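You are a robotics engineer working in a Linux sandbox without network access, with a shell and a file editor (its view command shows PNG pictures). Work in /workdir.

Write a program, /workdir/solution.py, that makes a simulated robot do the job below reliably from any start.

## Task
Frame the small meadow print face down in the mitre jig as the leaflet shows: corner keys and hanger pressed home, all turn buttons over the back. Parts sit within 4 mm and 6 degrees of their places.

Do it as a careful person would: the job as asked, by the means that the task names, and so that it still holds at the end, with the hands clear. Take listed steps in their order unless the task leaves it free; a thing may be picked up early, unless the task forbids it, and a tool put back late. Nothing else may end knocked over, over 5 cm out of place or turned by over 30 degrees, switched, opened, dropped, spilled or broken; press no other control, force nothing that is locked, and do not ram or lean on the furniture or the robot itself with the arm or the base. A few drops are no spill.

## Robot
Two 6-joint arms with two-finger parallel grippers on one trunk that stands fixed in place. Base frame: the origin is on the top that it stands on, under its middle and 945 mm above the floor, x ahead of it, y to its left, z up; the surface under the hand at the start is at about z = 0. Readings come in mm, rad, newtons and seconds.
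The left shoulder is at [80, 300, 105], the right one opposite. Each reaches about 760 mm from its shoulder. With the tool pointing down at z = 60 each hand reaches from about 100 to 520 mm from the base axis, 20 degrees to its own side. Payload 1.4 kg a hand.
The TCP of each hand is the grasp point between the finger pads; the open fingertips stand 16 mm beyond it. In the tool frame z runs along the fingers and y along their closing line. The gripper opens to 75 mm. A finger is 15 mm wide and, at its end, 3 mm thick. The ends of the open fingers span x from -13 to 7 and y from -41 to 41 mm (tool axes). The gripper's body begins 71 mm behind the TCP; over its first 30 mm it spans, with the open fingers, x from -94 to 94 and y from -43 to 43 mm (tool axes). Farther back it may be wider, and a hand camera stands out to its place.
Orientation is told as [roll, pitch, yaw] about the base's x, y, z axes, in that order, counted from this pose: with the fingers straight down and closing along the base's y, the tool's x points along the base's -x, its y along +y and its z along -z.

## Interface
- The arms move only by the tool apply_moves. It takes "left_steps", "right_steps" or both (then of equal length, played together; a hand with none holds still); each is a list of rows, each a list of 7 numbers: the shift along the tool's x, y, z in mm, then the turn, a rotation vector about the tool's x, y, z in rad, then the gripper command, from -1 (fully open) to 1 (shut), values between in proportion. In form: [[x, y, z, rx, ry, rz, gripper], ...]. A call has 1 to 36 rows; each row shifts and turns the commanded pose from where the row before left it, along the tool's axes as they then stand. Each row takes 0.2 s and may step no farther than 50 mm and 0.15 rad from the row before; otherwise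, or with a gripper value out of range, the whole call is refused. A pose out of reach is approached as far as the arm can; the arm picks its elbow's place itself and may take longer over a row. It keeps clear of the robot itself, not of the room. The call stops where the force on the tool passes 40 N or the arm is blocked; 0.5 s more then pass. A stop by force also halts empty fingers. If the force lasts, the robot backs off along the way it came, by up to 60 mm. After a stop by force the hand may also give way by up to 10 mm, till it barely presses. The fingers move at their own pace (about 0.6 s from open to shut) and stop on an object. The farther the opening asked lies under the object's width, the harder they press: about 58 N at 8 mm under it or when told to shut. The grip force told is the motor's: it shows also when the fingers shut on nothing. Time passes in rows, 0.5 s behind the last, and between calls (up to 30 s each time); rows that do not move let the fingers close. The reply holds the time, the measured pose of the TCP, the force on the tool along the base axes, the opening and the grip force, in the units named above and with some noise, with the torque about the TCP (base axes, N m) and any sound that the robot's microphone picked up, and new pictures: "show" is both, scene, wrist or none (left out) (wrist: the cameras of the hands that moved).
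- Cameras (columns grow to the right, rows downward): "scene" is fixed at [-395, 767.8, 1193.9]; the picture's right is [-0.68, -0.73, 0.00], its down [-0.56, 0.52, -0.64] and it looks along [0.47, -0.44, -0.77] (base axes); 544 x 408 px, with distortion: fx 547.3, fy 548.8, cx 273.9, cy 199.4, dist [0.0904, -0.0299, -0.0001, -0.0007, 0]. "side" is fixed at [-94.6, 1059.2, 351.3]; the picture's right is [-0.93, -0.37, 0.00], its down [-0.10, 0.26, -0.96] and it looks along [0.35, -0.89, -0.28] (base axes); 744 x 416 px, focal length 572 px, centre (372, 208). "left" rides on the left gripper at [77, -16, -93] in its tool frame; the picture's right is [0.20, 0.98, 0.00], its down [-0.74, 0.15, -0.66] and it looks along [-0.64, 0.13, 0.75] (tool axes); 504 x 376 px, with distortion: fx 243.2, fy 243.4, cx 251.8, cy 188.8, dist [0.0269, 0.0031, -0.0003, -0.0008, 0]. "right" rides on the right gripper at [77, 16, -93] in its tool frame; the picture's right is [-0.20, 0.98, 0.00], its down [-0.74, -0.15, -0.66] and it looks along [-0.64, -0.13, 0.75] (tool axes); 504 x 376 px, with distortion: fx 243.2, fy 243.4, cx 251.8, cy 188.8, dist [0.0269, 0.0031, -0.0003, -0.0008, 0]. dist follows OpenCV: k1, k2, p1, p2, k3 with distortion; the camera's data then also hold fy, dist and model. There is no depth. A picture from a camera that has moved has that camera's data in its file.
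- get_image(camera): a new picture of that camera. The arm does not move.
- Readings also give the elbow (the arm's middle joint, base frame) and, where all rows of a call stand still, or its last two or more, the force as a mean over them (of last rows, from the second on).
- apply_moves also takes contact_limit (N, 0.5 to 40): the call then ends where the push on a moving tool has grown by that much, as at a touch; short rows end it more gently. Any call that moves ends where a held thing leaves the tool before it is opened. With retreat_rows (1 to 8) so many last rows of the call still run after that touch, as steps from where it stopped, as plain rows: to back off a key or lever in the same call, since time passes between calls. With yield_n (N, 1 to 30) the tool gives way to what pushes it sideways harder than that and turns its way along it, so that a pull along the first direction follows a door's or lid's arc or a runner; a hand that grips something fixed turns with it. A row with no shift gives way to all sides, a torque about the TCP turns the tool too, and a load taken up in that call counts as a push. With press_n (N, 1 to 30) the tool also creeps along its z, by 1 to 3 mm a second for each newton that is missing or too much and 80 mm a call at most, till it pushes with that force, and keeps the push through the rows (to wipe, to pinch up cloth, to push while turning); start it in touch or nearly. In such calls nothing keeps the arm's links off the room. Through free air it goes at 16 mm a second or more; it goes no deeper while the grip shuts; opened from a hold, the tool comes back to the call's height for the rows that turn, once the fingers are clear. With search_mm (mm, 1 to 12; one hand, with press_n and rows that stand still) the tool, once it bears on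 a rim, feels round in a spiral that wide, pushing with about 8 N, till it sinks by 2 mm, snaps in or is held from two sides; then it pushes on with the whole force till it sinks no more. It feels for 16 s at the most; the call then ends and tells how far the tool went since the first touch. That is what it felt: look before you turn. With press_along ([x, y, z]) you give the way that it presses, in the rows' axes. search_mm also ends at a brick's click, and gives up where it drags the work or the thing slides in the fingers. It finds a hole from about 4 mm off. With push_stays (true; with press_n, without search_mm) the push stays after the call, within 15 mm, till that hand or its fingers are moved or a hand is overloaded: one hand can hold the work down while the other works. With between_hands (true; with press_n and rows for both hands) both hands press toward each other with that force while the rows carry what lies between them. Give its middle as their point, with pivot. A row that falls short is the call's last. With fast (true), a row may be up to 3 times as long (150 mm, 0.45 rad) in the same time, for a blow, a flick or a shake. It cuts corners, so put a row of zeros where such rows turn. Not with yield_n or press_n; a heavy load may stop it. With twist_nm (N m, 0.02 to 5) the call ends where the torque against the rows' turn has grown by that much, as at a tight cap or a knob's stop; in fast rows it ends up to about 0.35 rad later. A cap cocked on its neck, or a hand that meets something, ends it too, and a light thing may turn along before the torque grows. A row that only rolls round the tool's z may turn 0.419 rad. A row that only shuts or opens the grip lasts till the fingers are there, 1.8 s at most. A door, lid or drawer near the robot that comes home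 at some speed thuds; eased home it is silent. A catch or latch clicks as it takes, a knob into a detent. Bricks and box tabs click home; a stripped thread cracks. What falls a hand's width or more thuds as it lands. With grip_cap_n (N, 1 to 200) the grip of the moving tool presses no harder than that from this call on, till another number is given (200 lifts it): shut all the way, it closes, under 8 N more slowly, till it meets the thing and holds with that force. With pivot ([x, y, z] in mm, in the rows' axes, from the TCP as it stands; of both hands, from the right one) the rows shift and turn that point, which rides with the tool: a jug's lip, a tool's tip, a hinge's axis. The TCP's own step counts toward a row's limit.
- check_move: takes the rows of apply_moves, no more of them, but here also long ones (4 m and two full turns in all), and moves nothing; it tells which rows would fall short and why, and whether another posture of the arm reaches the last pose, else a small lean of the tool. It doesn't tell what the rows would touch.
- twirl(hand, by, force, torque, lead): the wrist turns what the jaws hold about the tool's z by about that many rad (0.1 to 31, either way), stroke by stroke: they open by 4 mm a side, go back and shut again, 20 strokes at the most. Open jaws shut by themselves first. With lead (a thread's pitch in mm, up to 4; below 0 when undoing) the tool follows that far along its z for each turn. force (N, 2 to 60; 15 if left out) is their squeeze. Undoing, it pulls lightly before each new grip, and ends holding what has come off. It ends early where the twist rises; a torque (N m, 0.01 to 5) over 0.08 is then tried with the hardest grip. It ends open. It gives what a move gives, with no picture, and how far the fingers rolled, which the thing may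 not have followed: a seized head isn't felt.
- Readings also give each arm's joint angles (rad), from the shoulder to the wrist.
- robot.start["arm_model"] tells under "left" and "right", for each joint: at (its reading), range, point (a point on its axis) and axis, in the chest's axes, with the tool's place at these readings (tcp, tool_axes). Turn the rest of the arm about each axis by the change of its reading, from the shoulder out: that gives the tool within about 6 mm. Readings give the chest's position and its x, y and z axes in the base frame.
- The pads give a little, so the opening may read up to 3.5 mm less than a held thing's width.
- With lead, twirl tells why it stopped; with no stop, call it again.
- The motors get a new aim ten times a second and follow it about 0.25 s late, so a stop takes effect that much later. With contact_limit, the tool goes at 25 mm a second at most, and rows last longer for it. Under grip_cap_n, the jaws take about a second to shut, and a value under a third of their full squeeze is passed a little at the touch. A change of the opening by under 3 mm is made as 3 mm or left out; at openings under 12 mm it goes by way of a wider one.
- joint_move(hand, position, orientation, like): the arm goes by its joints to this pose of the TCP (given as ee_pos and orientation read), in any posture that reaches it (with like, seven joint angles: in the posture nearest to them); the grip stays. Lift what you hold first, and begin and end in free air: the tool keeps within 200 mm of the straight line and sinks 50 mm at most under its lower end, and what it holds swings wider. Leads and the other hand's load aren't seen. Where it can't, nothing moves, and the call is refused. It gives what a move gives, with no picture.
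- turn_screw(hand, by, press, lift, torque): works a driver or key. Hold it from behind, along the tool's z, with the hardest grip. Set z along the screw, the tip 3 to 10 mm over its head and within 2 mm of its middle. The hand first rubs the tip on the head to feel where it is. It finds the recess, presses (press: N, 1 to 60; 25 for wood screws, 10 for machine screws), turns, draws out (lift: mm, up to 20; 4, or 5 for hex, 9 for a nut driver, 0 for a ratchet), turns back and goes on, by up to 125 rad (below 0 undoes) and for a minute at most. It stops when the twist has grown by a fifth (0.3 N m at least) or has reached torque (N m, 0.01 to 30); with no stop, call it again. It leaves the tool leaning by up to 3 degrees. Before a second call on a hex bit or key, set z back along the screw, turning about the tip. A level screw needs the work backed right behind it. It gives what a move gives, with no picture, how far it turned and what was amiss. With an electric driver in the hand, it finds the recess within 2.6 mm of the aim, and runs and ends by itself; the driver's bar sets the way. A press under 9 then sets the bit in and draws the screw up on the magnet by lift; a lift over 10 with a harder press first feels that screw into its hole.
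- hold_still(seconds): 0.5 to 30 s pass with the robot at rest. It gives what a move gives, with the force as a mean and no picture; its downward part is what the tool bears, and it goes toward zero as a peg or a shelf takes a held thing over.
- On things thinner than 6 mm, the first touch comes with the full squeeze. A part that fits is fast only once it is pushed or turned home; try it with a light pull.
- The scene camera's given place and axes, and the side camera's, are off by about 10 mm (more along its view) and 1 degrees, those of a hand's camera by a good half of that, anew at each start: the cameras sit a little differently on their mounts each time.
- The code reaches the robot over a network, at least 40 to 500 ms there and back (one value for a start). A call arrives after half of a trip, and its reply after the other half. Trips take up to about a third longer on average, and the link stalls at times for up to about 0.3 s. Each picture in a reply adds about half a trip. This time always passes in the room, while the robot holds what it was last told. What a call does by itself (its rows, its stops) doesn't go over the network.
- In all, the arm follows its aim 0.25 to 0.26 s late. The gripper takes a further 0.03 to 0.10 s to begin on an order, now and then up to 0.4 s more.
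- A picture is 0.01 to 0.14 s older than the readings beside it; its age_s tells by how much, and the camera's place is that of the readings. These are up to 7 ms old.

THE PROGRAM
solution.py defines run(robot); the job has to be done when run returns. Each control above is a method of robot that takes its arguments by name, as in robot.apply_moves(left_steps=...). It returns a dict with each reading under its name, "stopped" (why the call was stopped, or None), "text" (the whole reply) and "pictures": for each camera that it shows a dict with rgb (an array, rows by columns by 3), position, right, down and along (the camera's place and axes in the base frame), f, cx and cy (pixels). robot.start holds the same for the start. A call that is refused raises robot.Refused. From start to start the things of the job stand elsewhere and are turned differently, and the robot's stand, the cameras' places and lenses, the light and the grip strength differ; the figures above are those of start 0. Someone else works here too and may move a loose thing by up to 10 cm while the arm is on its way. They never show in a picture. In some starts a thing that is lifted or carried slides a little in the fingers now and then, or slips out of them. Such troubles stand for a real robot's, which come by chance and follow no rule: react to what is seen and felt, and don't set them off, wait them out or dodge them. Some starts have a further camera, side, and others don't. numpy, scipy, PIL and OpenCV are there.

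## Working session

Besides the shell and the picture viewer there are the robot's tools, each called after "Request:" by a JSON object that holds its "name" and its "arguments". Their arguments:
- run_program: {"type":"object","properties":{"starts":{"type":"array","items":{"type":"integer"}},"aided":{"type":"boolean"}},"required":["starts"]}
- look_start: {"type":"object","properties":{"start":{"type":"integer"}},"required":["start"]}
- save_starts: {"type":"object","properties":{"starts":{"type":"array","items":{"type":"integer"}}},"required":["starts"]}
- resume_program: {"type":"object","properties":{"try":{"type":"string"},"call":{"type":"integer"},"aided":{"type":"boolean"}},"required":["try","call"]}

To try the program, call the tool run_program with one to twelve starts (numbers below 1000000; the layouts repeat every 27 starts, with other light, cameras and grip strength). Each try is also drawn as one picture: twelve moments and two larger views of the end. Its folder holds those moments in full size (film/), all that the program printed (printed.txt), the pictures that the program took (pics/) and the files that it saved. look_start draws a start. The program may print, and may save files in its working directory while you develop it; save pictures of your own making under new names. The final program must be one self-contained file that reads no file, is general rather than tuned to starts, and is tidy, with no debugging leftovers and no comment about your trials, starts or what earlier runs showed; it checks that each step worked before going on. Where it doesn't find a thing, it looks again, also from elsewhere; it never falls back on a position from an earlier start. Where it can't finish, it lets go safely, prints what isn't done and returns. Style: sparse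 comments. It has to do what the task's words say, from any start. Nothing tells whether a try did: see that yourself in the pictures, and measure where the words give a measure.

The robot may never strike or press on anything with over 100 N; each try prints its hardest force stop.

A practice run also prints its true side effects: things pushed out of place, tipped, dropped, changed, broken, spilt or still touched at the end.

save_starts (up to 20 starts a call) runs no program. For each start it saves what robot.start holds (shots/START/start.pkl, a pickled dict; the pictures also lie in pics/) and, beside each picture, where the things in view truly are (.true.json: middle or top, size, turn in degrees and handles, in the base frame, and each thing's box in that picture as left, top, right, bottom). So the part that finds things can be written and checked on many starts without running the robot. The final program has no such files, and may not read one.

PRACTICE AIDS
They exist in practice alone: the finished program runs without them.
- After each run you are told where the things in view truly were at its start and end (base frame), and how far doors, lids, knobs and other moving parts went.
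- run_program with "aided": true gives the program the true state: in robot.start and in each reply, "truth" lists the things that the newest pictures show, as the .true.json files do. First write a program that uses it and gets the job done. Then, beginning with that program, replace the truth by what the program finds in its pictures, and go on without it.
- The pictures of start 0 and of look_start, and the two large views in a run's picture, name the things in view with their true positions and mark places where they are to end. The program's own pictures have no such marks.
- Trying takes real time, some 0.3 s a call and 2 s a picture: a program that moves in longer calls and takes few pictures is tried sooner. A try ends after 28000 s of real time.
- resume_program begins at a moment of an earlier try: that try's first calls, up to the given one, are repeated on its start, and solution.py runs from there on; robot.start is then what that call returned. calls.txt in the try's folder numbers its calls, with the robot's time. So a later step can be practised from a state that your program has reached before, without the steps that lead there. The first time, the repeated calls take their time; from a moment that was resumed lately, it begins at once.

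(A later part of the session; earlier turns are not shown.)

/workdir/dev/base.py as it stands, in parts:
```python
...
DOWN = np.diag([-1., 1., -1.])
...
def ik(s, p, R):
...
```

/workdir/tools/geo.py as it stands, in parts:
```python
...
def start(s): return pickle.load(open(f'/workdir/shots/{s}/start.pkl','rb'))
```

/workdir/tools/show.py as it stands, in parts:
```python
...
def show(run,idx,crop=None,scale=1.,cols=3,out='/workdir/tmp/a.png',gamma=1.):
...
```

```bash
cd /workdir && cat dev/vis0.py dev/jigcal.py dev/kincal3.py dev/kincal.py dev/e4.py tools/show.py tools/geo.py
```

```text
import numpy as np, cv2, pickle
from scipy.spatial import ConvexHull
from scipy.spatial.transform import Rotation as Rot
np.set_printoptions(precision=2, suppress=True, linewidth=170)
def rv(v): return Rot.from_rotvec(v).as_matrix()
def vr(R): return Rot.from_matrix(R).as_rotvec()
def pose(p=(0,0,0), R=np.eye(3)):
    T=np.eye(4); T[:3,:3]=R; T[:3,3]=p; return T
def inv(T): return pose(-T[:3,:3].T@T[:3,3],T[:3,:3].T)
def app(T,X): return np.asarray(X)@T[:3,:3].T+T[:3,3]
def twist(v): return pose(v[:3],rv(v[3:]))
def ramp(x,a,b): return np.clip((x-a)/(b-a),0,1)
class Pic:
    def __init__(s,d):
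        s.rgb=d['rgb']; s.im=d['rgb'].astype(np.float32)
        s.f=np.array([d['f'],d.get('fy',d['f'])]); s.c=np.array([d['cx'],d['cy']]); s.k=np.array(d.get('dist',np.zeros(5)),float)
        s.T=pose(d['position'],Rot.from_matrix(np.array([d['right'],d['down'],d['along']]).T).as_matrix())
        b=cv2.GaussianBlur(s.im,(0,0),.7)+4; r,g,bl=np.log(b).transpose(2,0,1)
        s.maps={'blue':ramp(bl-r,.22,.4),'yellow':ramp(g-bl,.45,.7)*ramp(g,4.1,4.5),'wood':ramp(r-g,.12,.25)*ramp(g-bl,.6,.45)}
        s.maps['dark']=ramp(b.max(2),110,90)*ramp(np.abs(r-bl),.25,.15)
    def px(s,X):
        x,y=X[...,0]/X[...,2],X[...,1]/X[...,2]; r=x*x+y*y; k=s.k; g=1+r*(k[0]+r*(k[1]+r*k[4]))
        return np.stack([x*g+2*k[2]*x*y+k[3]*(r+2*x*x),y*g+k[2]*(r+2*y*y)+2*k[3]*x*y],-1)*s.f+s.c
    def ray(s,uv):
        uv=np.asarray(uv,float); X=np.concatenate([(uv-s.c)/s.f,np.ones(uv.shape[:-1]+(1,))],-1)
        for _ in range(4): X[...,:2]+=(uv-s.px(X))/s.f
        return X
def grab(im,uv):
    sh=uv.shape[:-1]; uv=uv.reshape(sh[0],-1,2).astype(np.float32)
    return cv2.remap(im,uv[...,0],uv[...,1],cv2.INTER_LINEAR,borderMode=cv2.BORDER_REPLICATE).reshape(sh+im.shape[2:])
def loft(*rings):
    rings=[np.array(r,float) for r in rings]
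    E=[(r[i-1],r[i]) for r in rings for i in range(len(r))]+[(a[i],b[i]) for a,b in zip(rings,rings[1:]) for i in range(len(a))]
    return np.array(E),np.vstack(rings)
def ring(P,z): return [(x,y,z) for x,y in P]
def rect(x0,x1,y0,y1,c=0):
    x0,x1=sorted((x0,x1)); y0,y1=sorted((y0,y1))
    return [(x0+c,y0+c),(x1-c,y0+c),(x1-c,y1-c),(x0+c,y1-c)]
def hull(V):
    e=ConvexHull(V).equations; return e[np.unique(e.round(4),axis=0,return_index=True)[1]]
def cast(H,o,D,grow=0):
    n=-(H[:,:3]@o+H[:,3]-grow); d=D@H[:,:3].T
    t=n/np.where(abs(d)<1e-9,1e-9,d)
    a=np.where(d<0,t,-np.inf).max(-1); b=np.where(d>=0,t,np.inf).min(-1)
    return np.where((a<b)&(a>0),a,np.inf)
def samples(pic,T,E,M,solids,gap=3.):
    """T: object->camera. solids: (hull, material)."""
    A=app(T,E); A[...,2]=np.maximum(A[...,2],20); L=np.linalg.norm(pic.px(A[:,1])-pic.px(A[:,0]),axis=1)
    n=np.minimum(((L-3)/gap).astype(int)+(L>4),150).clip(0); i=np.repeat(np.arange(len(E)),n)
    t=np.concatenate([(np.arange(k)+.5)/k*(1-3/l)+1.5/l for k,l in zip(n,L) if k])
    X=E[i,0]+(E[i,1]-E[i,0])*t[:,None]; C=app(T,X); uv=pic.px(C)
    d=pic.px(app(T,X+(E[i,1]-E[i,0])*1e-3))-uv; d/=np.linalg.norm(d,axis=1)[:,None]; N=d[:,::-1]*[1,-1]
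    h,w=pic.im.shape[:2]; ok=(C[:,2]>20)&(uv>4).all(1)&(uv<[w-5,h-5]).all(1)&(abs(C[:,:2])<1.3*C[:,2:]).all(1)
    i,t,X,uv,N=i[ok],t[ok],X[ok],uv[ok],N[ok]
    o=inv(T)[:3,3]; D=X-o; l=np.linalg.norm(D,axis=1)
    ok=np.ones(len(i),bool)
    for H,m in solids: ok&=cast(H,o,D/l[:,None],-.03)>l-.3
    i,t,uv,N=i[ok],t[ok],uv[ok],N[ok]
    names=np.array([m for H,m in solids]+['none']); side=[]
    for k in (-1,1,-3,3):
        D=pic.ray(uv+k*.3*N*(1 if abs(k)==1 else 2.5))@T[:3,:3]
        side.append(names[np.argmin([cast(H,o,D) for H,m in solids]+[np.full(len(D),1e9)],0)])
    m=M[i]; a,b=side[0]==m,side[1]==m
    ok=(a!=b)&((side[2]==m)==a)&((side[3]==m)==b)
    N=N*np.where(a,1,-1)[:,None]
    return i[ok],t[ok],uv[ok],N[ok]
def search(pic,uv,N,M,r):
    ks=np.arange(-r-3,r+3.01,.5); P=uv[:,None]+ks[None,:,None]*N[:,None]; Tn=N[:,None,::-1]*[1,-1]
    c=(grab(pic.im,P)+grab(pic.im,P+Tn)+grab(pic.im,P-Tn))/3
    g=np.linalg.norm(c[:,8:-4]-c[:,4:-8],axis=2)
    m=np.zeros(P.shape[:2],np.float32)
    for name in set(M): m[M==name]=grab(pic.maps[name],P[M==name])
    dk=grab(pic.maps['dark'],P)
    s=np.sqrt(g)*np.clip(m[:,2:-10]-m[:,11:-1],0,1)*np.exp(-.5*(ks[6:-6]/r)**2)*(dk[:,12:]<.5)
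    peak=np.zeros_like(s,bool); peak[:,1:-1]=(g[:,1:-1]>=g[:,2:])&(g[:,1:-1]>g[:,:-2])
    k=(s*peak).argmax(1); j=np.arange(len(k)); ok=((s*peak)[j,k]>1.5); k=k.clip(1,g.shape[1]-2)
    a,b,c=g[j,k-1],g[j,k],g[j,k+1]; off=ks[6:-6][k]+.25*(a-c)/np.minimum(a-2*b+c,-1e-6)
    return ok,uv+off[:,None]*N
def gn(fun,x,c,prior=None,iters=4,eps=1e-4):
    for _ in range(iters):
        r=fun(x); J=np.stack([(fun(x+e*eps)-r)/eps for e in np.eye(len(x))],1); w=1/(1+(r/c)**2)
        H=J.T@(J*w[:,None]); b=J.T@(w*r)
        if prior is not None: H=H+np.diag(1/prior**2); b=b+x/prior**2
        x=x-np.linalg.solve(H,b)
    return x,fun(x),H
def draw(pic,T,E,scale=2,pts=None,box=None,solids=None):
    im=cv2.resize(pic.rgb[:,:,::-1],None,fx=scale,fy=scale,interpolation=cv2.INTER_CUBIC)
    for e in E:
        X=e[0]+(e[1]-e[0])*np.linspace(0,1,max(3,int(np.linalg.norm(e[1]-e[0])*scale/4)))[:,None]; C=app(T,X); ok=C[:,2]>20
        if solids:
            o=inv(T)[:3,3]; D=X-o; l=np.linalg.norm(D,axis=1)
            for H,m in solids: ok&=cast(H,o,D/l[:,None],-.03)>l-.3
        for u in (pic.px(C[ok])+.5)*scale-.5:
            if 0<=u[0]<im.shape[1]-1 and 0<=u[1]<im.shape[0]-1: im[int(u[1]+.5),int(u[0]+.5)]=(0,255,0)
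    if pts is not None:
        for u in (pts+.5)*scale-.5: cv2.circle(im,(int(u[0]+.5),int(u[1]+.5)),1,(0,0,255),-1)
    return im
import sys; sys.path[:0]=['/workdir/dev','/workdir/tools']
from vis0 import *
from show import grid
names='px py ph pv pc fx fy fw fh fc lx ly tip neck tail hw sw'.split()
P0=np.array([58,84,4,1.5,2.5,89.5,115,14,9,3,47,47,30,-3,-30,28,10.])
def jig(P,hulls=True):
    px,py,ph,pv,pc,fx,fy,fw,fh,fc,lx,ly,tip,neck,tail,hw,sw=P
    E=[];M=[];S=[]
    def add(e,V,m):
        E.extend(e); M.extend([m]*len(e))
        if hulls and V is not None: S.append((hull(V),m))
    add(*loft(ring(rect(-px,px,-py,py),0),ring(rect(-px,px,-py,py),pv),ring(rect(-px,px,-py,py,pc),ph)),'blue')
    for a in(1,-1):
        for b in(1,-1):
            for r in [(a*fx,a*(fx+fw),b*(fy-ly),b*(fy+fw)),(a*(fx-lx),a*fx,b*fy,b*(fy+fw))]:
                add(*loft(ring(rect(*r),0),ring(rect(*r),fh-fc),ring(rect(*r,fc),fh)),'blue')
    A=[(tip,0),(neck,hw),(neck,sw),(tail,sw),(tail,-sw),(neck,-sw),(neck,-hw)]
    add(loft(ring(A,ph+.1))[0],None,'yellow')
    for Q in ([A[0],A[1],A[6]],A[2:6]): add([],loft(ring(Q,ph),ring(Q,ph+.1))[1],'yellow')
    return np.array(E),np.array(M),S
def fitjig(pic,T,model,rs=(12,8,5,3,2)):
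    E,M,S=model
    for r in rs:
        i,t,uv,N=samples(pic,T,E,M,S); ok,q=search(pic,uv,N,M[i],r); i,t,N,q=i[ok],t[ok],N[ok],q[ok]
        X=E[i,0]+(E[i,1]-E[i,0])*t[:,None]
        x,res,H=gn(lambda x:((pic.px(app(T@twist(x),X))-q)*N).sum(1),np.zeros(6),r/4,np.array([9,9,9,.05,.05,.05]))
        T=T@twist(x)
    return T,i,t,N,q,res
def init(pic,J,model):
    T=inv(pic.T)@pose(J)
    m=(pic.maps['yellow']>.5).astype(np.uint8); n,lab,st,c=cv2.connectedComponentsWithStats(m)
    k=1+st[1:,4].argmax(); a=pic.ray(c[k]); a/=np.linalg.norm(a); b=app(T,[-3,0,4]); b/=np.linalg.norm(b)
    return pose(R=rv(np.cross(b,a)))@T
if __name__=='__main__':
    V=[]
    for run,J in [('006_start4',[297,-70,12]),('006_start3',[292,140,12]),('006_start31',[297,-70,12])]:
        L=pickle.load(open(f'/workdir/runs/{run}/log.pkl','rb'))
        for k,r in enumerate(L[:-2]):
            for c,d in r['pictures'].items():
                pic=Pic(d); V.append([run,k,c,pic,init(pic,J,None)])
    P=P0.copy()
    for it in range(4):
        model=jig(P); A=np.zeros((len(P),len(P))); B=np.zeros(len(P)); dE=[(jig(P+e*.01,0)[0]-model[0])/.01 for e in np.eye(len(P))]; al=[]
        for v in V:
            pic=v[3]; T,i,t,N,q,res=fitjig(pic,v[4],model,(12,8,5,3) if it==0 else (5,3) if it==1 else (2,)); v[4]=T; v[5:]=[q,res]
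            E=model[0]; X=E[i,0]+(E[i,1]-E[i,0])*t[:,None]; f=lambda T,X:((pic.px(app(T,X))-q)*N).sum(1)
            Jp=np.stack([(f(T@twist(e*1e-4),X)-res)/1e-4 for e in np.eye(6)]+[np.ones(len(res))*0],1)[:,:6]
            Js=np.stack([(f(T,X+(d[i,0]+(d[i,1]-d[i,0])*t[:,None])*.01)-res)/.01 for d in dE],1)
            w=1/(1+(res/(.5 if it>1 else 1.5))**2); sw=np.sqrt(w)[:,None]; Jp=Jp*sw; Js=Js*sw
            Js=Js-Jp@np.linalg.lstsq(Jp,Js,rcond=None)[0]; A+=Js.T@Js; B+=Js.T@(res*sw[:,0]); al.append(res)
        W=np.eye(len(P))*1.; W[6,6]=1e8; u=np.zeros(len(P)); u[12]=u[14]=0
        P=P-np.linalg.solve(A+W,B); al=np.concatenate(al)
        print(it,len(al),np.median(abs(al)),al.mean(),dict(zip(names,P.round(2).tolist())),flush=True)
    pickle.dump((P,[(v[0],v[1],v[2],v[4],len(v[6]),np.median(abs(v[6]))) for v in V]),open('/workdir/tmp/jigcal.pkl','wb'))
    model=jig(P)
    grid([draw(v[3],v[4],model[0],2,solids=model[2])[:520] for v in V[3::45]],2,'/workdir/tmp/a.png')
import sys; sys.path[:0]=['/workdir/dev','/workdir/tools']
from kincal2 import *
D.update(pickle.load(open('/workdir/tmp/D.pkl','rb')))
def fit3(run,feats,gs,show=True,scale=0.):
    nf=len(feats); J0=J0s[run]
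    sa=np.r_[[6]*3,[.02]*3,np.concatenate([np.ones(6)*f[1] for f in feats]),np.ravel(gs)]; na=len(sa)
    sig=np.r_[30,30,5,.03,scale,sa,sa]; act=sig>0
    def full(x): y=np.zeros(len(sig)); y[act]=x*sig[act]; return y
    def res(x):
        out=[]; Y=full(x); J=pose(J0+Y[:3],rv([0,0,Y[3]]))
        for a,side in enumerate(['left','right']):
            s=1-2*a; y=Y[5+a*na:5+(a+1)*na]; d=D[run,side]; m0=d[0]['mount'].copy(); m0[:3,3]=[77,-16*s,-93]
            for e in d:
                dq=sum(y[6+6*j:12+6*j]*f[0](e) for j,f in enumerate(feats)); Tm=e['T'].copy(); Tm[:3,3]*=1+Y[4]
                E=inv(fk2(s,e['q']+dq,y[-36:].reshape(6,6))@m0@twist(y[:6]))@J@inv(Tm); c=Tm[:3,3]; out.append(np.r_[app(E,c)-c,np.degrees(vr(E[:3,:3]))*4])
        return np.ravel(out)/.25
    x,r,H=gn(res,np.zeros(act.sum()),4,np.ones(act.sum()),4); r=r.reshape(-1,6)*.25; Y=full(x)
    print(run,'J',J0+Y[:3],np.degrees(Y[3]).round(2),'scale',Y[4].round(4),'rms mm',r[:,:3].std(0),'deg',r[:,3:].std(0)/4)
    for a in (0,1):
        y=Y[5+a*na:5+(a+1)*na]
        if show: print('    mount',y[:3],np.degrees(y[3:6]),'| deg:',*np.degrees(y[6:-36]).reshape(-1,6),'base',(y[-36:-30]*[1,1,1,57.3,57.3,57.3]))
    return Y,r
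if __name__=='__main__':
    gs=np.zeros((6,6)); gs[0]=[1,1,1,.02,.02,0]
    F=[(lambda e:1,.04),(lambda e:e['g'],.004),(lambda e:np.sign(e['dq']),.003)]
    for run in sorted(logs): fit3(run,F,gs,scale=.01)
    F2=F+[(lambda e:e['q']-[0,0.3,1.6,1.1,0,0],.01)]
    gs[0]=[1,1,1,.0,.0,0]
    for run in sorted(logs): fit3(run,F2,gs,scale=.01)
    F2=F+[(lambda e:e['qc']-e['q'],.3)]
    gs[0]=[1,1,1,.02,.02,0]
    for run in sorted(logs): fit3(run,F2,gs,scale=.01)
import sys; sys.path[:0]=['/workdir/dev','/workdir/tools']
from vis0 import *
from base import ik,fk,DOWN,BEND,L1,L2
from scipy.optimize import least_squares
P,V=pickle.load(open('/workdir/tmp/jigcal.pkl','rb'))
logs={r:pickle.load(open(f'/workdir/runs/{r}/log.pkl','rb')) for r in set(v[0] for v in V)}
def qof(r,side):
    s=1 if side=='left' else -1
    return ik(s,np.array(r[side+'_ee_pos']),Rot.from_euler('xyz',r[side+'_orientation']).as_matrix()@DOWN)
def chain(s,q):
    az,q2,q4,q5,q6,q7=q; Z=rv([0,0,az]); b=np.array([60,300*s,105.])
    f=q2+q4-BEND; pit=np.pi-q2-q4-q5
    sh=b+Z@[20,0,0]; el=sh+Z@[L1*np.sin(q2),0,L1*np.cos(q2)]; wr=el+Z@[L2*np.sin(f),0,L2*np.cos(f)]
    B=Z@rv([0,-pit,0]); W=wr+B@[0,0,-74]; R=B@rv([q6,0,0])@DOWN@rv([0,0,q7])
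    return np.array([b,sh,el,wr,W,W]),np.array([[0,0,1],Z[:,1],Z[:,1],Z[:,1],B[:,0],R[:,2]]),W+R@[44,0,166.3],R,B
def grav(s,q):
    Pn,A,p,R,B=chain(s,q)
    ms=[(1.47,(Pn[1]+Pn[2])/2,1),(.98,(Pn[2]+Pn[3])/2,2),(.47,Pn[3]+B@[30,0,-55],3),(.4,Pn[4]+R@[0,0,0],4),(.6,p+R@[-35,0,-90],5)]
    return np.array([sum(np.cross(c-Pn[j],[0,0,-9.81*m])@A[j] for m,c,k in ms if k>=j)/1000 for j in range(6)])
D={}
for run,k,side,T,n,med in V:
    if n<200 or med>.14: continue
    r=logs[run][k]; s=1 if side=='left' else -1; q=qof(r,side); qc=ik(s,*r['cmd'][1:]); qp=qof(logs[run][k-1],side)
    Tc=Pic(r['pictures'][side]).T; p,R=fk(s,q)
    D.setdefault((run,side),[]).append(dict(q=q,qc=qc,dq=q-qp,T=T,mount=inv(pose(p,R))@Tc,g=grav(s,q),n=n,k=k))
def fit(run,feats,verbose=True,sig=None):
    sides=['left','right']; nf=len(feats)
    def res(x,raw=False):
        J=pose(x[:3],rv([0,0,x[3]])); out=[]; pri=[]
        for a,side in enumerate(sides):
            y=x[4+a*(6+6*nf):4+(a+1)*(6+6*nf)]; s=1 if side=='left' else -1; d=D[run,side]
            m0=d[0]['mount'].copy(); m0[:3,3]=np.mean([e['mount'][:3,3] for e in d],0)
            for e in d:
                dq=sum(y[6+6*j:12+6*j]*f(e) for j,f in enumerate(feats))
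                Tc=pose(*fk(s,e['q']+dq))@m0@twist(y[:6])
                E=inv(Tc)@J@inv(e['T']); c=e['T'][:3,3]
                out.append(np.r_[app(E,c)-c,np.degrees(vr(E[:3,:3]))*4])
            pri+=[y[:3]/10,y[3:6]/.03,y[6:]/.2]
        return np.array(out) if raw else np.r_[np.ravel(out),np.concatenate(pri)*.5]
    x=np.zeros(4+2*(6+6*nf)); x[:3]=[297,-70,12] if run!='006_start3' else [292,140,12]
    x=least_squares(res,x,x_scale='jac',loss='soft_l1',max_nfev=15).x; r=res(x,True)
    print(run,len(r),'J',x[:3],np.degrees(x[3]).round(2),'rms mm',r[:,:3].std(0),'deg',r[:,3:].std(0)/4)
    if verbose:
        for a,side in enumerate(sides):
            y=x[4+a*(6+6*nf):4+(a+1)*(6+6*nf)]; print('  ',side,'mount',y[:3],np.degrees(y[3:6]),'| deg:',*np.degrees(y[6:]).reshape(-1,6))
    return x,r
if __name__=='__main__':
    for k,d in D.items():
        e=np.degrees([x['qc']-x['q'] for x in d]); sg=np.sign([x['dq'] for x in d])
        print(k,len(d),'lag*dir',(e*sg).mean(0),'sd',(e*sg).std(0),'mean',e.mean(0),'grav',np.mean([x['g'] for x in d],0),np.std([x['g'] for x in d],0),np.std([x['mount'][:3,3] for x in d],0))
    for feats in ([lambda e:1],[lambda e:1,lambda e:e['g']],[lambda e:1,lambda e:e['g'],lambda e:np.sign(e['dq'])]):
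        for run in sorted(logs): fit(run,feats)
def run(robot):
    log=[]; L=Arm(robot,'left',log); R=Arm(robot,'right',log)
    import os
    try: print(os.getcwd(), len(open('/workdir/dev/base.py').read()))
    except Exception as e: print(e)
    rng=np.random.default_rng(1)
    for A in (R,L):
        A.go(A.p+[0,0,20],rpy(0,-10,0))
        A.go([230,A.s*330,200],rpy(0,-20,0),arc=True)
        A.go([290,-A.s*-30-80,90],rpy(0,0,-A.s*45),arc=True)
        for g in (-1,-.6,-.2,.2,.6,.85,1): A.go(A.cp,g=g,hold=5,show='wrist')
        A.go([230,A.s*330,200],rpy(0,-20,0),g=-1,arc=True)
    tgt=np.array([290,40,170.])
    R.look(tgt+[0,0,-10],rpy(0,-50,60),240,up=.25,arc=True)
    for g in (-1,1):
        for Rl in [rpy(0,-10,0)@rv([0,0,a]) for a in np.radians([-140,-100,-60,-20,20,55])]+[rpy(0,-80,-60)]:
            if L.go(tgt+[0,0,-40],Rl,g=g,arc=True,hold=4):
                log[-1]['pictures']=robot.get_image(camera='right')['pictures']
    L.go([230,330,200],rpy(0,-20,0),g=-1,arc=True)
    print('friction from',len(log))
    R.go([300,-100,90],rpy(0,0,40),arc=True)
    for j in range(6):
        q=ik(-1,R.cp,R.cR)
        for d in [.004]*5+[-.004]*10+[.004]*7:
            q=q+np.eye(6)[j]*d; R.go(*fk(-1,q),hold=1)
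    for k in range(3):
        log.append(robot.hold_still(seconds=2))
    pickle.dump(log,open('log.pkl','wb'))
import pickle,cv2,numpy as np,sys
def grid(ims,cols,out):
    h=max(i.shape[0] for i in ims); w=max(i.shape[1] for i in ims)
    rows=(len(ims)+cols-1)//cols
    S=np.zeros((rows*h,cols*w,3),np.uint8)
    for k,i in enumerate(ims): S[k//cols*h:k//cols*h+i.shape[0],k%cols*w:k%cols*w+i.shape[1]]=i
    cv2.imwrite(out,S)
def show(run,idx,crop=None,scale=1.,cols=3,out='/workdir/tmp/a.png',gamma=1.):
    L=pickle.load(open(f'/workdir/runs/{run}/log.pkl','rb')); ims=[]
    for i in idx:
        for c,p in L[i].get('pictures',{}).items():
            im=p['rgb'][:,:,::-1]
            if crop: im=im[crop[1]:crop[3],crop[0]:crop[2]]
            im=(255*(im/255.)**gamma).astype(np.uint8)
            im=cv2.resize(im[::-1,::-1],None,fx=scale,fy=scale,interpolation=cv2.INTER_CUBIC)
            cv2.putText(im,str(i),(5,20),0,.7,(0,0,255),2); ims.append(im)
    grid(ims,cols,out)
import numpy as np, cv2, pickle, json
from scipy.spatial.transform import Rotation as Rot
def ray(p,uv):
    K=np.array([[p['f'],0,p['cx']],[0,p.get('fy',p['f']),p['cy']],[0,0,1.]])
    d=np.array(p.get('dist',np.zeros(5)),float)
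    n=cv2.undistortPoints(np.array(uv,float).reshape(-1,1,2),K,d).reshape(-1,2)
    R=np.array([p['right'],p['down'],p['along']]).T
    return np.c_[n,np.ones(len(n))]@R.T
def onplane(p,uv,z=0):
    r=ray(p,uv); c=np.array(p['position'])
    return c+r*((z-c[2])/r[:,2])[:,None]
def proj(p,X):
    K=np.array([[p['f'],0,p['cx']],[0,p.get('fy',p['f']),p['cy']],[0,0,1.]])
    d=np.array(p.get('dist',np.zeros(5)),float)
    R=np.array([p['right'],p['down'],p['along']])
    Xc=(np.array(X,float).reshape(-1,3)-p['position'])@R.T
    return cv2.projectPoints(Xc,np.zeros(3),np.zeros(3),K,d)[0].reshape(-1,2)
def ortho(p,x0,x1,y0,y1,res,z=0):
    xs=np.arange(x1,x0,-res); ys=np.arange(y1,y0,-res)
    X,Y=np.meshgrid(xs,ys,indexing='ij')
    uv=proj(p,np.c_[X.ravel(),Y.ravel(),np.full(X.size,z)]).reshape(*X.shape,2).astype(np.float32)
    return cv2.remap(p['rgb'],uv[...,0],uv[...,1],cv2.INTER_CUBIC)
def start(s): return pickle.load(open(f'/workdir/shots/{s}/start.pkl','rb'))
```

View /workdir/start0/pics/000_scene.png

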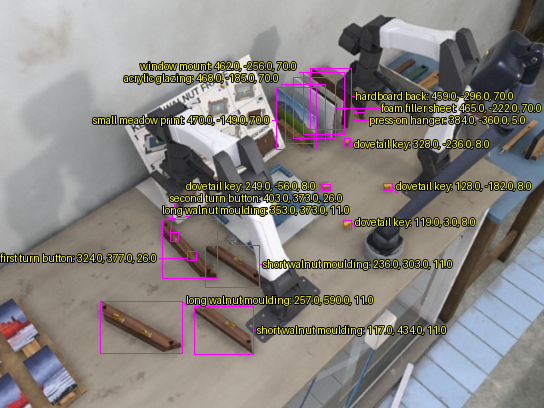

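```bash
cd /workdir && python -c "
import sys; sys.path[:0]=['tools']
from show import *
show('005_start4',[1,3,5,7,9,11],scale=1.3,cols=3,out='tmp/a.png')
show('005_start4',[16,17,19,20,24,29],scale=1.3,cols=3,out='tmp/b.png')
"; python -c "
import pickle,json
s=pickle.load(open('/workdir/shots/4/start.pkl','rb')); print(s.keys())
import glob
for f in sorted(glob.glob('/workdir/shots/4/pics/*')): print(f)
t=json.load(open(sorted(glob.glob('/workdir/shots/4/pics/*scene*true.json'))[0]))
for x in (t if isinstance(t,list) else t.get('things',t)): print(x)
"
```

```text
dict_keys(['stopped', 'text', 'time', 'left_ee_pos', 'left_orientation', 'left_contact_force', 'left_ft_torque', 'left_opening', 'left_gripper_force', 'left_joint angles', 'left_elbow', 'right_ee_pos', 'right_orientation', 'right_contact_force', 'right_ft_torque', 'right_opening', 'right_gripper_force', 'right_joint angles', 'right_elbow', 'chest position', 'chest axes', 'pictures', 'arm_model'])
/workdir/shots/4/pics/000_left.json
/workdir/shots/4/pics/000_left.png
/workdir/shots/4/pics/000_left.true.json
/workdir/shots/4/pics/000_right.json
/workdir/shots/4/pics/000_right.png
/workdir/shots/4/pics/000_right.true.json
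/workdir/shots/4/pics/000_scene.json
/workdir/shots/4/pics/000_scene.png
/workdir/shots/4/pics/000_scene.true.json
/workdir/shots/4/pics/000_side.json
/workdir/shots/4/pics/000_side.png
/workdir/shots/4/pics/000_side.true.json
{'name': 'long walnut moulding', 'centre': [283.0, 107.0, 11.0], 'size': [229.0, 30.0, 22.0], 'yaw': -167.0, 'tilt': 0, 'foot_top_z': [0.0, 22.0], 'box': [175, 126, 234, 178]}
{'name': 'short walnut moulding', 'centre': [359.0, 297.0, 11.0], 'size': [178.0, 30.0, 22.0], 'yaw': 0.0, 'tilt': 0, 'foot_top_z': [0.0, 22.0], 'box': [173, 91, 224, 122]}
{'name': 'long walnut moulding', 'centre': [323.0, 399.0, 11.0], 'size': [229.0, 30.0, 22.0], 'yaw': -27.0, 'tilt': 0, 'foot_top_z': [0.0, 22.0], 'box': [131, 82, 207, 101]}
{'name': 'short walnut moulding', 'centre': [333.0, 209.0, 11.0], 'size': [178.0, 30.0, 22.0], 'yaw': -161.0, 'tilt': 0, 'foot_top_z': [0.0, 22.0], 'box': [181, 102, 222, 144]}
{'name': 'acrylic glazing', 'centre': [440.0, -385.0, 70.0], 'size': [178.0, 127.0, 2.0], 'yaw': 0.0, 'tilt': 90, 'foot_top_z': [6.0, 133.0], 'box': [348, 202, 409, 257]}
{'name': 'window mount', 'centre': [440.0, -457.0, 70.0], 'size': [178.0, 127.0, 2.0], 'yaw': 0.0, 'tilt': 90, 'foot_top_z': [6.0, 133.0], 'box': [380, 223, 434, 268]}
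{'name': 'small meadow print', 'centre': [440.0, -349.0, 70.0], 'size': [178.0, 127.0, 2.0], 'yaw': 0.0, 'tilt': 90, 'foot_top_z': [6.0, 133.0], 'box': [336, 191, 397, 252]}
{'name': 'foam filler sheet', 'centre': [440.0, -422.0, 70.0], 'size': [178.0, 127.0, 5.0], 'yaw': 0.0, 'tilt': 90, 'foot_top_z': [6.0, 133.0], 'box': [363, 212, 422, 261]}
{'name': 'hardboard back', 'centre': [440.0, -497.0, 70.0], 'size': [178.0, 127.0, 9.0], 'yaw': 0.0, 'tilt': 90, 'foot_top_z': [6.0, 133.0], 'box': [401, 234, 448, 276]}
{'name': 'dovetail key', 'centre': [309.0, -443.0, 8.0], 'size': [22.0, 22.0, 16.0], 'yaw': 95.0, 'tilt': 0, 'foot_top_z': [0.0, 16.0]}
{'name': 'dovetail key', 'centre': [283.0, -283.0, 8.0], 'size': [22.0, 22.0, 16.0], 'yaw': 89.0, 'tilt': 0, 'foot_top_z': [0.0, 16.0]}
{'name': 'dovetail key', 'centre': [174.0, -334.0, 8.0], 'size': [22.0, 22.0, 16.0], 'yaw': 98.0, 'tilt': 0, 'foot_top_z': [0.0, 16.0], 'box': [271, 289, 275, 300]}
{'name': 'dovetail key', 'centre': [297.0, -593.0, 8.0], 'size': [22.0, 22.0, 16.0], 'yaw': -50.0, 'tilt': 0, 'foot_top_z': [0.0, 16.0], 'box': [388, 348, 399, 361]}
{'name': 'press-on hanger', 'centre': [124.0, -475.0, 5.0], 'size': [18.0, 37.0, 9.0], 'yaw': 156.0, 'tilt': 0, 'foot_top_z': [0.0, 9.0], 'box': [289, 350, 297, 360]}
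{'name': 'third turn button', 'centre': [369.0, 299.0, 26.0], 'handles': [[373.0, 299.0, 30.0]], 'moves': 'turns', 'axis': [0.0, 0.0, 1.0], 'pivot': [359.0, 299.0, 23.0], 'now': 0.0, 'shut_open': [0.0, 110.0], 'box': [194, 95, 202, 102]}
{'name': 'fifth turn button', 'centre': [368.0, 378.0, 26.0], 'handles': [[371.0, 376.0, 30.0]], 'moves': 'turns', 'axis': [0.0, 0.0, 1.0], 'pivot': [359.0, 383.0, 23.0], 'now': 0.0, 'shut_open': [0.0, 110.0], 'box': [180, 82, 188, 87]}
```

View /workdir/tmp/a.png

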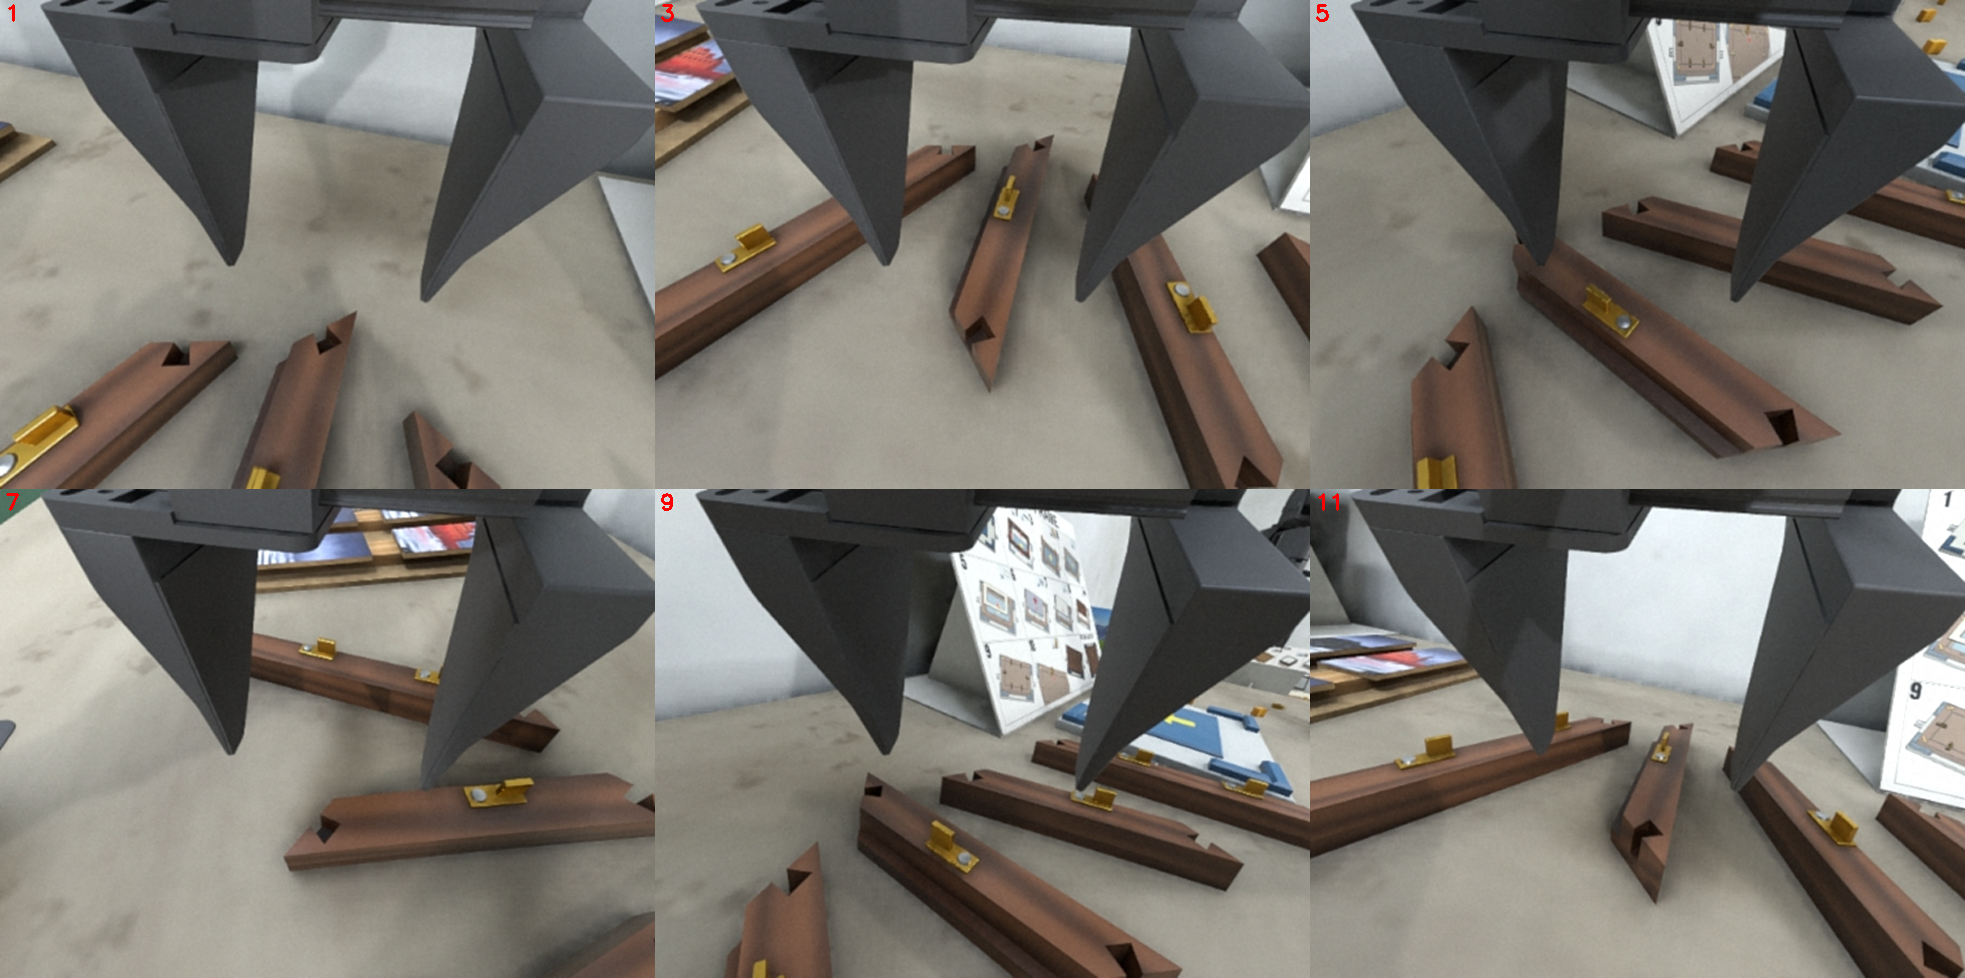

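View /workdir/tmp/b.png

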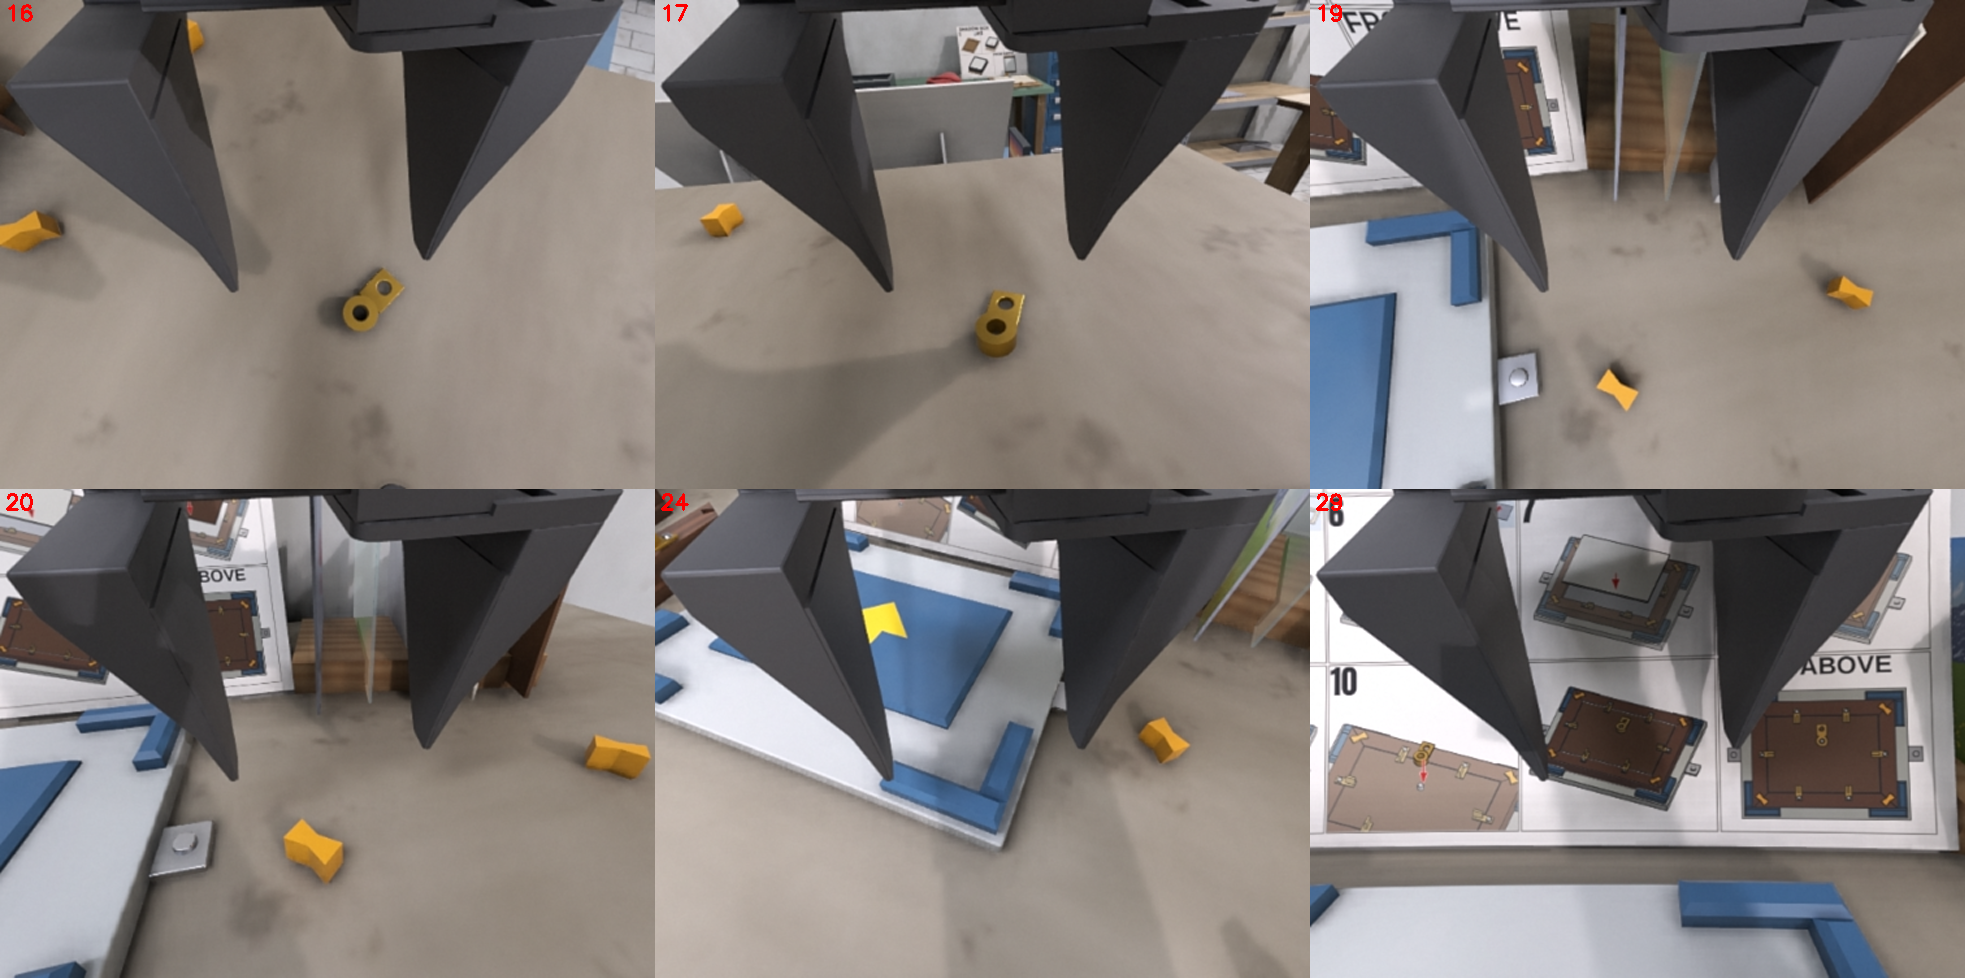

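```bash
cd /workdir && python -c "
import sys; sys.path[:0]=['tools']
from show import *
show('007_start4',[3,5,7,9,14,16,18,20],scale=1.0,cols=4,out='tmp/a.png',gamma=.7)
show('007_start4',list(range(23,33)),scale=1.0,cols=4,out='tmp/b.png',gamma=.7)
"
cat > tmp/fr.py <<'E'
import sys; sys.path[:0]=['/workdir/dev']
from base import *
L=pickle.load(open('/workdir/runs/007_start4/log.pkl','rb'))
print(len(L))
for i in list(range(3,10))+list(range(14,21)): print(i,L[i]['right_opening'],L[i]['left_opening'],L[i]['right_gripper_force'],L[i]['left_gripper_force'])
def qof(r,side='right'): return ik(-1,np.array(r[side+'_ee_pos']),Rot.from_euler('xyz',r[side+'_orientation']).as_matrix()@DOWN)
k0=[i for i in range(33,40)]
n=len(L)-3-132
print('first',n, L[n]['right_ee_pos'],L[n]['right_orientation'],L[n]['right_joint angles'])
for j in range(6):
    S=L[n+22*j:n+22*j+22]
    qc=np.array([ik(-1,*r['cmd'][1:]) for r in S]); q=np.array([qof(r) for r in S])
    print(j,'cmd',((qc-qc[0])[:,j]*1000+4).round(0).astype(int)); print('  read',((q-qc[0])[:,j]*1000+4).round(1)); print('  others sd',((q-qc)*1000).std(0), 'mean',((q-qc)*1000).mean(0))
    print('  F',np.array([r['right_contact_force'] for r in S])[[4,14,21]].round(1).tolist(), 'dt',S[-1]['time']-S[-2]['time'])
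for r in L[-4:]: print(r['time'],r['right_ee_pos'],r['right_contact_force'])
print(L[-5]['text'])
E
python tmp/fr.py
```

```text
170
3 75.2 75.2 0.0 0.1
4 60.0 75.2 0.0 0.1
5 44.8 75.2 0.0 0.1
6 30.0 75.2 0.0 0.1
7 15.2 75.2 0.0 0.0
8 6.0 75.2 0.0 0.0
9 0.0 75.2 45.3 0.0
14 75.2 75.2 0.1 0.1
15 75.2 60.0 0.1 0.0
16 75.2 44.8 0.1 0.0
17 75.2 30.0 0.0 0.2
18 75.2 15.2 0.0 0.1
19 75.2 6.0 0.0 0.1
20 75.2 0.0 0.1 45.1
first 35 [298.0, -97.8, 90.3] [0.008, -0.012, 0.707] [0.702, 0.318, 0.0, 1.59, 1.222, 1.562, -0.007]
0 cmd [  4   8  12  16  20  16  12   8   4   0  -4  -8 -12 -16 -20 -16 -12  -8  -4   0   4   8]
  read [  5.7   9.   11.   14.6  17.2  16.   13.6  11.    9.4   3.9  -0.8  -3.2  -8.2 -11.  -15.6 -14.3 -11.9 -10.1 -10.2  -3.9  -0.7   2.5]
  others sd [3.5  1.98 2.3  2.13 0.85 0.84] mean [ 0.56 -6.14  5.76 -7.09  5.45 -2.36]
  F [[-1.3, -1.7, -2.0], [-3.3, -2.4, -1.3], [-1.7, -2.2, -0.3]] dt 1.0
1 cmd [  4   8  12  16  20  16  12   8   4   0  -4  -8 -12 -16 -20 -16 -12  -8  -4   0   4   8]
  read [-4.6 -2.3 -0.3  2.6  3.2  4.8  4.4  4.   4.5  4.3  4.4  3.3  3.2 -1.3 -1.6 -1.6 -1.4 -0.4 -1.5 -0.6 -0.4 -0.6]
  others sd [ 0.99 10.58  1.32  1.42  1.13  0.77] mean [-2.03  0.46  1.13 -4.03  3.73 -0.35]
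  F [[-1.2, -1.7, 1.1], [3.1, 0.4, -1.3], [-0.4, -0.1, -0.2]] dt 1.0
2 cmd [  4   8  12  16  20  16  12   8   4   0  -4  -8 -12 -16 -20 -16 -12  -8  -4   0   4   8]
  read [  0.1  -0.3   9.    8.6  13.2  14.5  14.   13.7  13.4   5.7   3.9  -4.4  -5.4  -6.4 -16.7 -15.5 -16.2 -15.8 -12.8  -7.2  -5.    2.2]
  others sd [0.93 1.5  6.34 0.93 0.81 0.65] mean [-0.31 -5.85 -0.87 -2.64  3.14 -0.9 ]
  F [[-1.0, -1.6, 0.6], [-4.2, -2.7, -1.2], [1.1, 1.2, 1.0]] dt 1.0999999999999943
3 cmd [  4   8  12  16  20  16  12   8   4   0  -4  -8 -12 -16 -20 -16 -12  -8  -4   0   4   8]
  read [-1.2 -0.6  1.7  8.5  8.8  7.2  7.4  7.   6.8  6.5  5.5  1.5  1.3 -4.  -7.3 -7.4 -5.3 -4.2 -4.2 -4.7 -1.1 -1.8]
  others sd [0.86 0.86 1.35 8.19 0.8  0.54] mean [ 0.21 -3.4  -3.25  0.39  2.69 -0.66]
  F [[0.7, 0.4, 0.3], [-0.8, -1.2, 0.2], [0.0, -0.5, 0.6]] dt 1.0999999999999943
4 cmd [  4   8  12  16  20  16  12   8   4   0  -4  -8 -12 -16 -20 -16 -12  -8  -4   0   4   8]
  read [  2.    5.    5.   12.   12.   12.   10.   10.   10.    5.    4.9   2.   -0.1  -0.1 -12.1 -10.1 -10.1 -10.1  -7.1  -7.1  -7.1   2. ]
  others sd [1.09 0.8  1.02 1.23 7.13 0.55] mean [ 0.33 -2.73 -1.79 -5.71  0.72 -0.68]
  F [[0.4, -0.2, 0.3], [-0.9, -0.9, 0.2], [-1.9, -1.5, -0.9]] dt 1.0
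5 cmd [  4   8  12  16  20  16  12   8   4   0  -4  -8 -12 -16 -20 -16 -12  -8  -4   0   4   8]
  read [  0.5   3.6   3.6   7.5   9.6   9.6   9.6   8.2   7.3   3.3   3.3  -1.   -2.9 -10.3 -10.3 -10.1  -9.5  -9.5  -6.6  -6.5  -3.2  -3. ]
  others sd [0.59 0.31 0.36 0.25 0.85 6.44] mean [ 0.97 -2.59 -0.06 -5.35 -6.69 -0.85]
  F [[-0.8, -1.0, -0.6], [-2.0, -1.2, -1.0], [0.1, 0.9, 0.7]] dt 1.0
235.0 [295.9, -99.6, 87.0] [0.1, 0.9, 0.7]
237.6 [295.9, -99.6, 86.9] [-0.1, 0.1, 0.2]
240.2 [295.8, -99.7, 86.9] [0.0, 0.5, 1.0]
242.9 [295.8, -99.7, 86.8] [-0.1, -0.4, 0.8]
time: 234.0
left_ee_pos: [231.1, 330.3, 200.4]
left_orientation: [-0.005, -0.356, 0.002]
left_contact_force: [0.4, 0.3, 0.5]
left_ft_torque: [0.0, -0.07, -0.01]
left_opening: 75.2
left_gripper_force: 0.1
left_joint angles: [-0.199, -0.468, 0.0, 1.869, 1.391, 1.496, -0.187]
left_elbow: [-37.0, 279.9, 341.0]
right_ee_pos: [296.0, -99.6, 87.0]
right_orientation: [0.002, 0.016, 0.71]
right_contact_force: [0.9, -0.4, -0.3]
right_ft_torque: [0.0, -0.05, 0.02]
right_opening: 75.2
right_gripper_force: 0.0
right_joint angles: [0.705, 0.335, 0.0, 1.585, 1.237, 1.569, -0.007]
right_elbow: [141.0, -230.9, 354.0]
right joints allow a turn about the tool's z of: [2.094, -2.094]
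chest position: [-0.1, -0.0, 105.0]
chest axes: [[1.0, 0.0, 0.0], [0.0, 1.0, 0.0], [0.0, 0.0, 1.0]]
```

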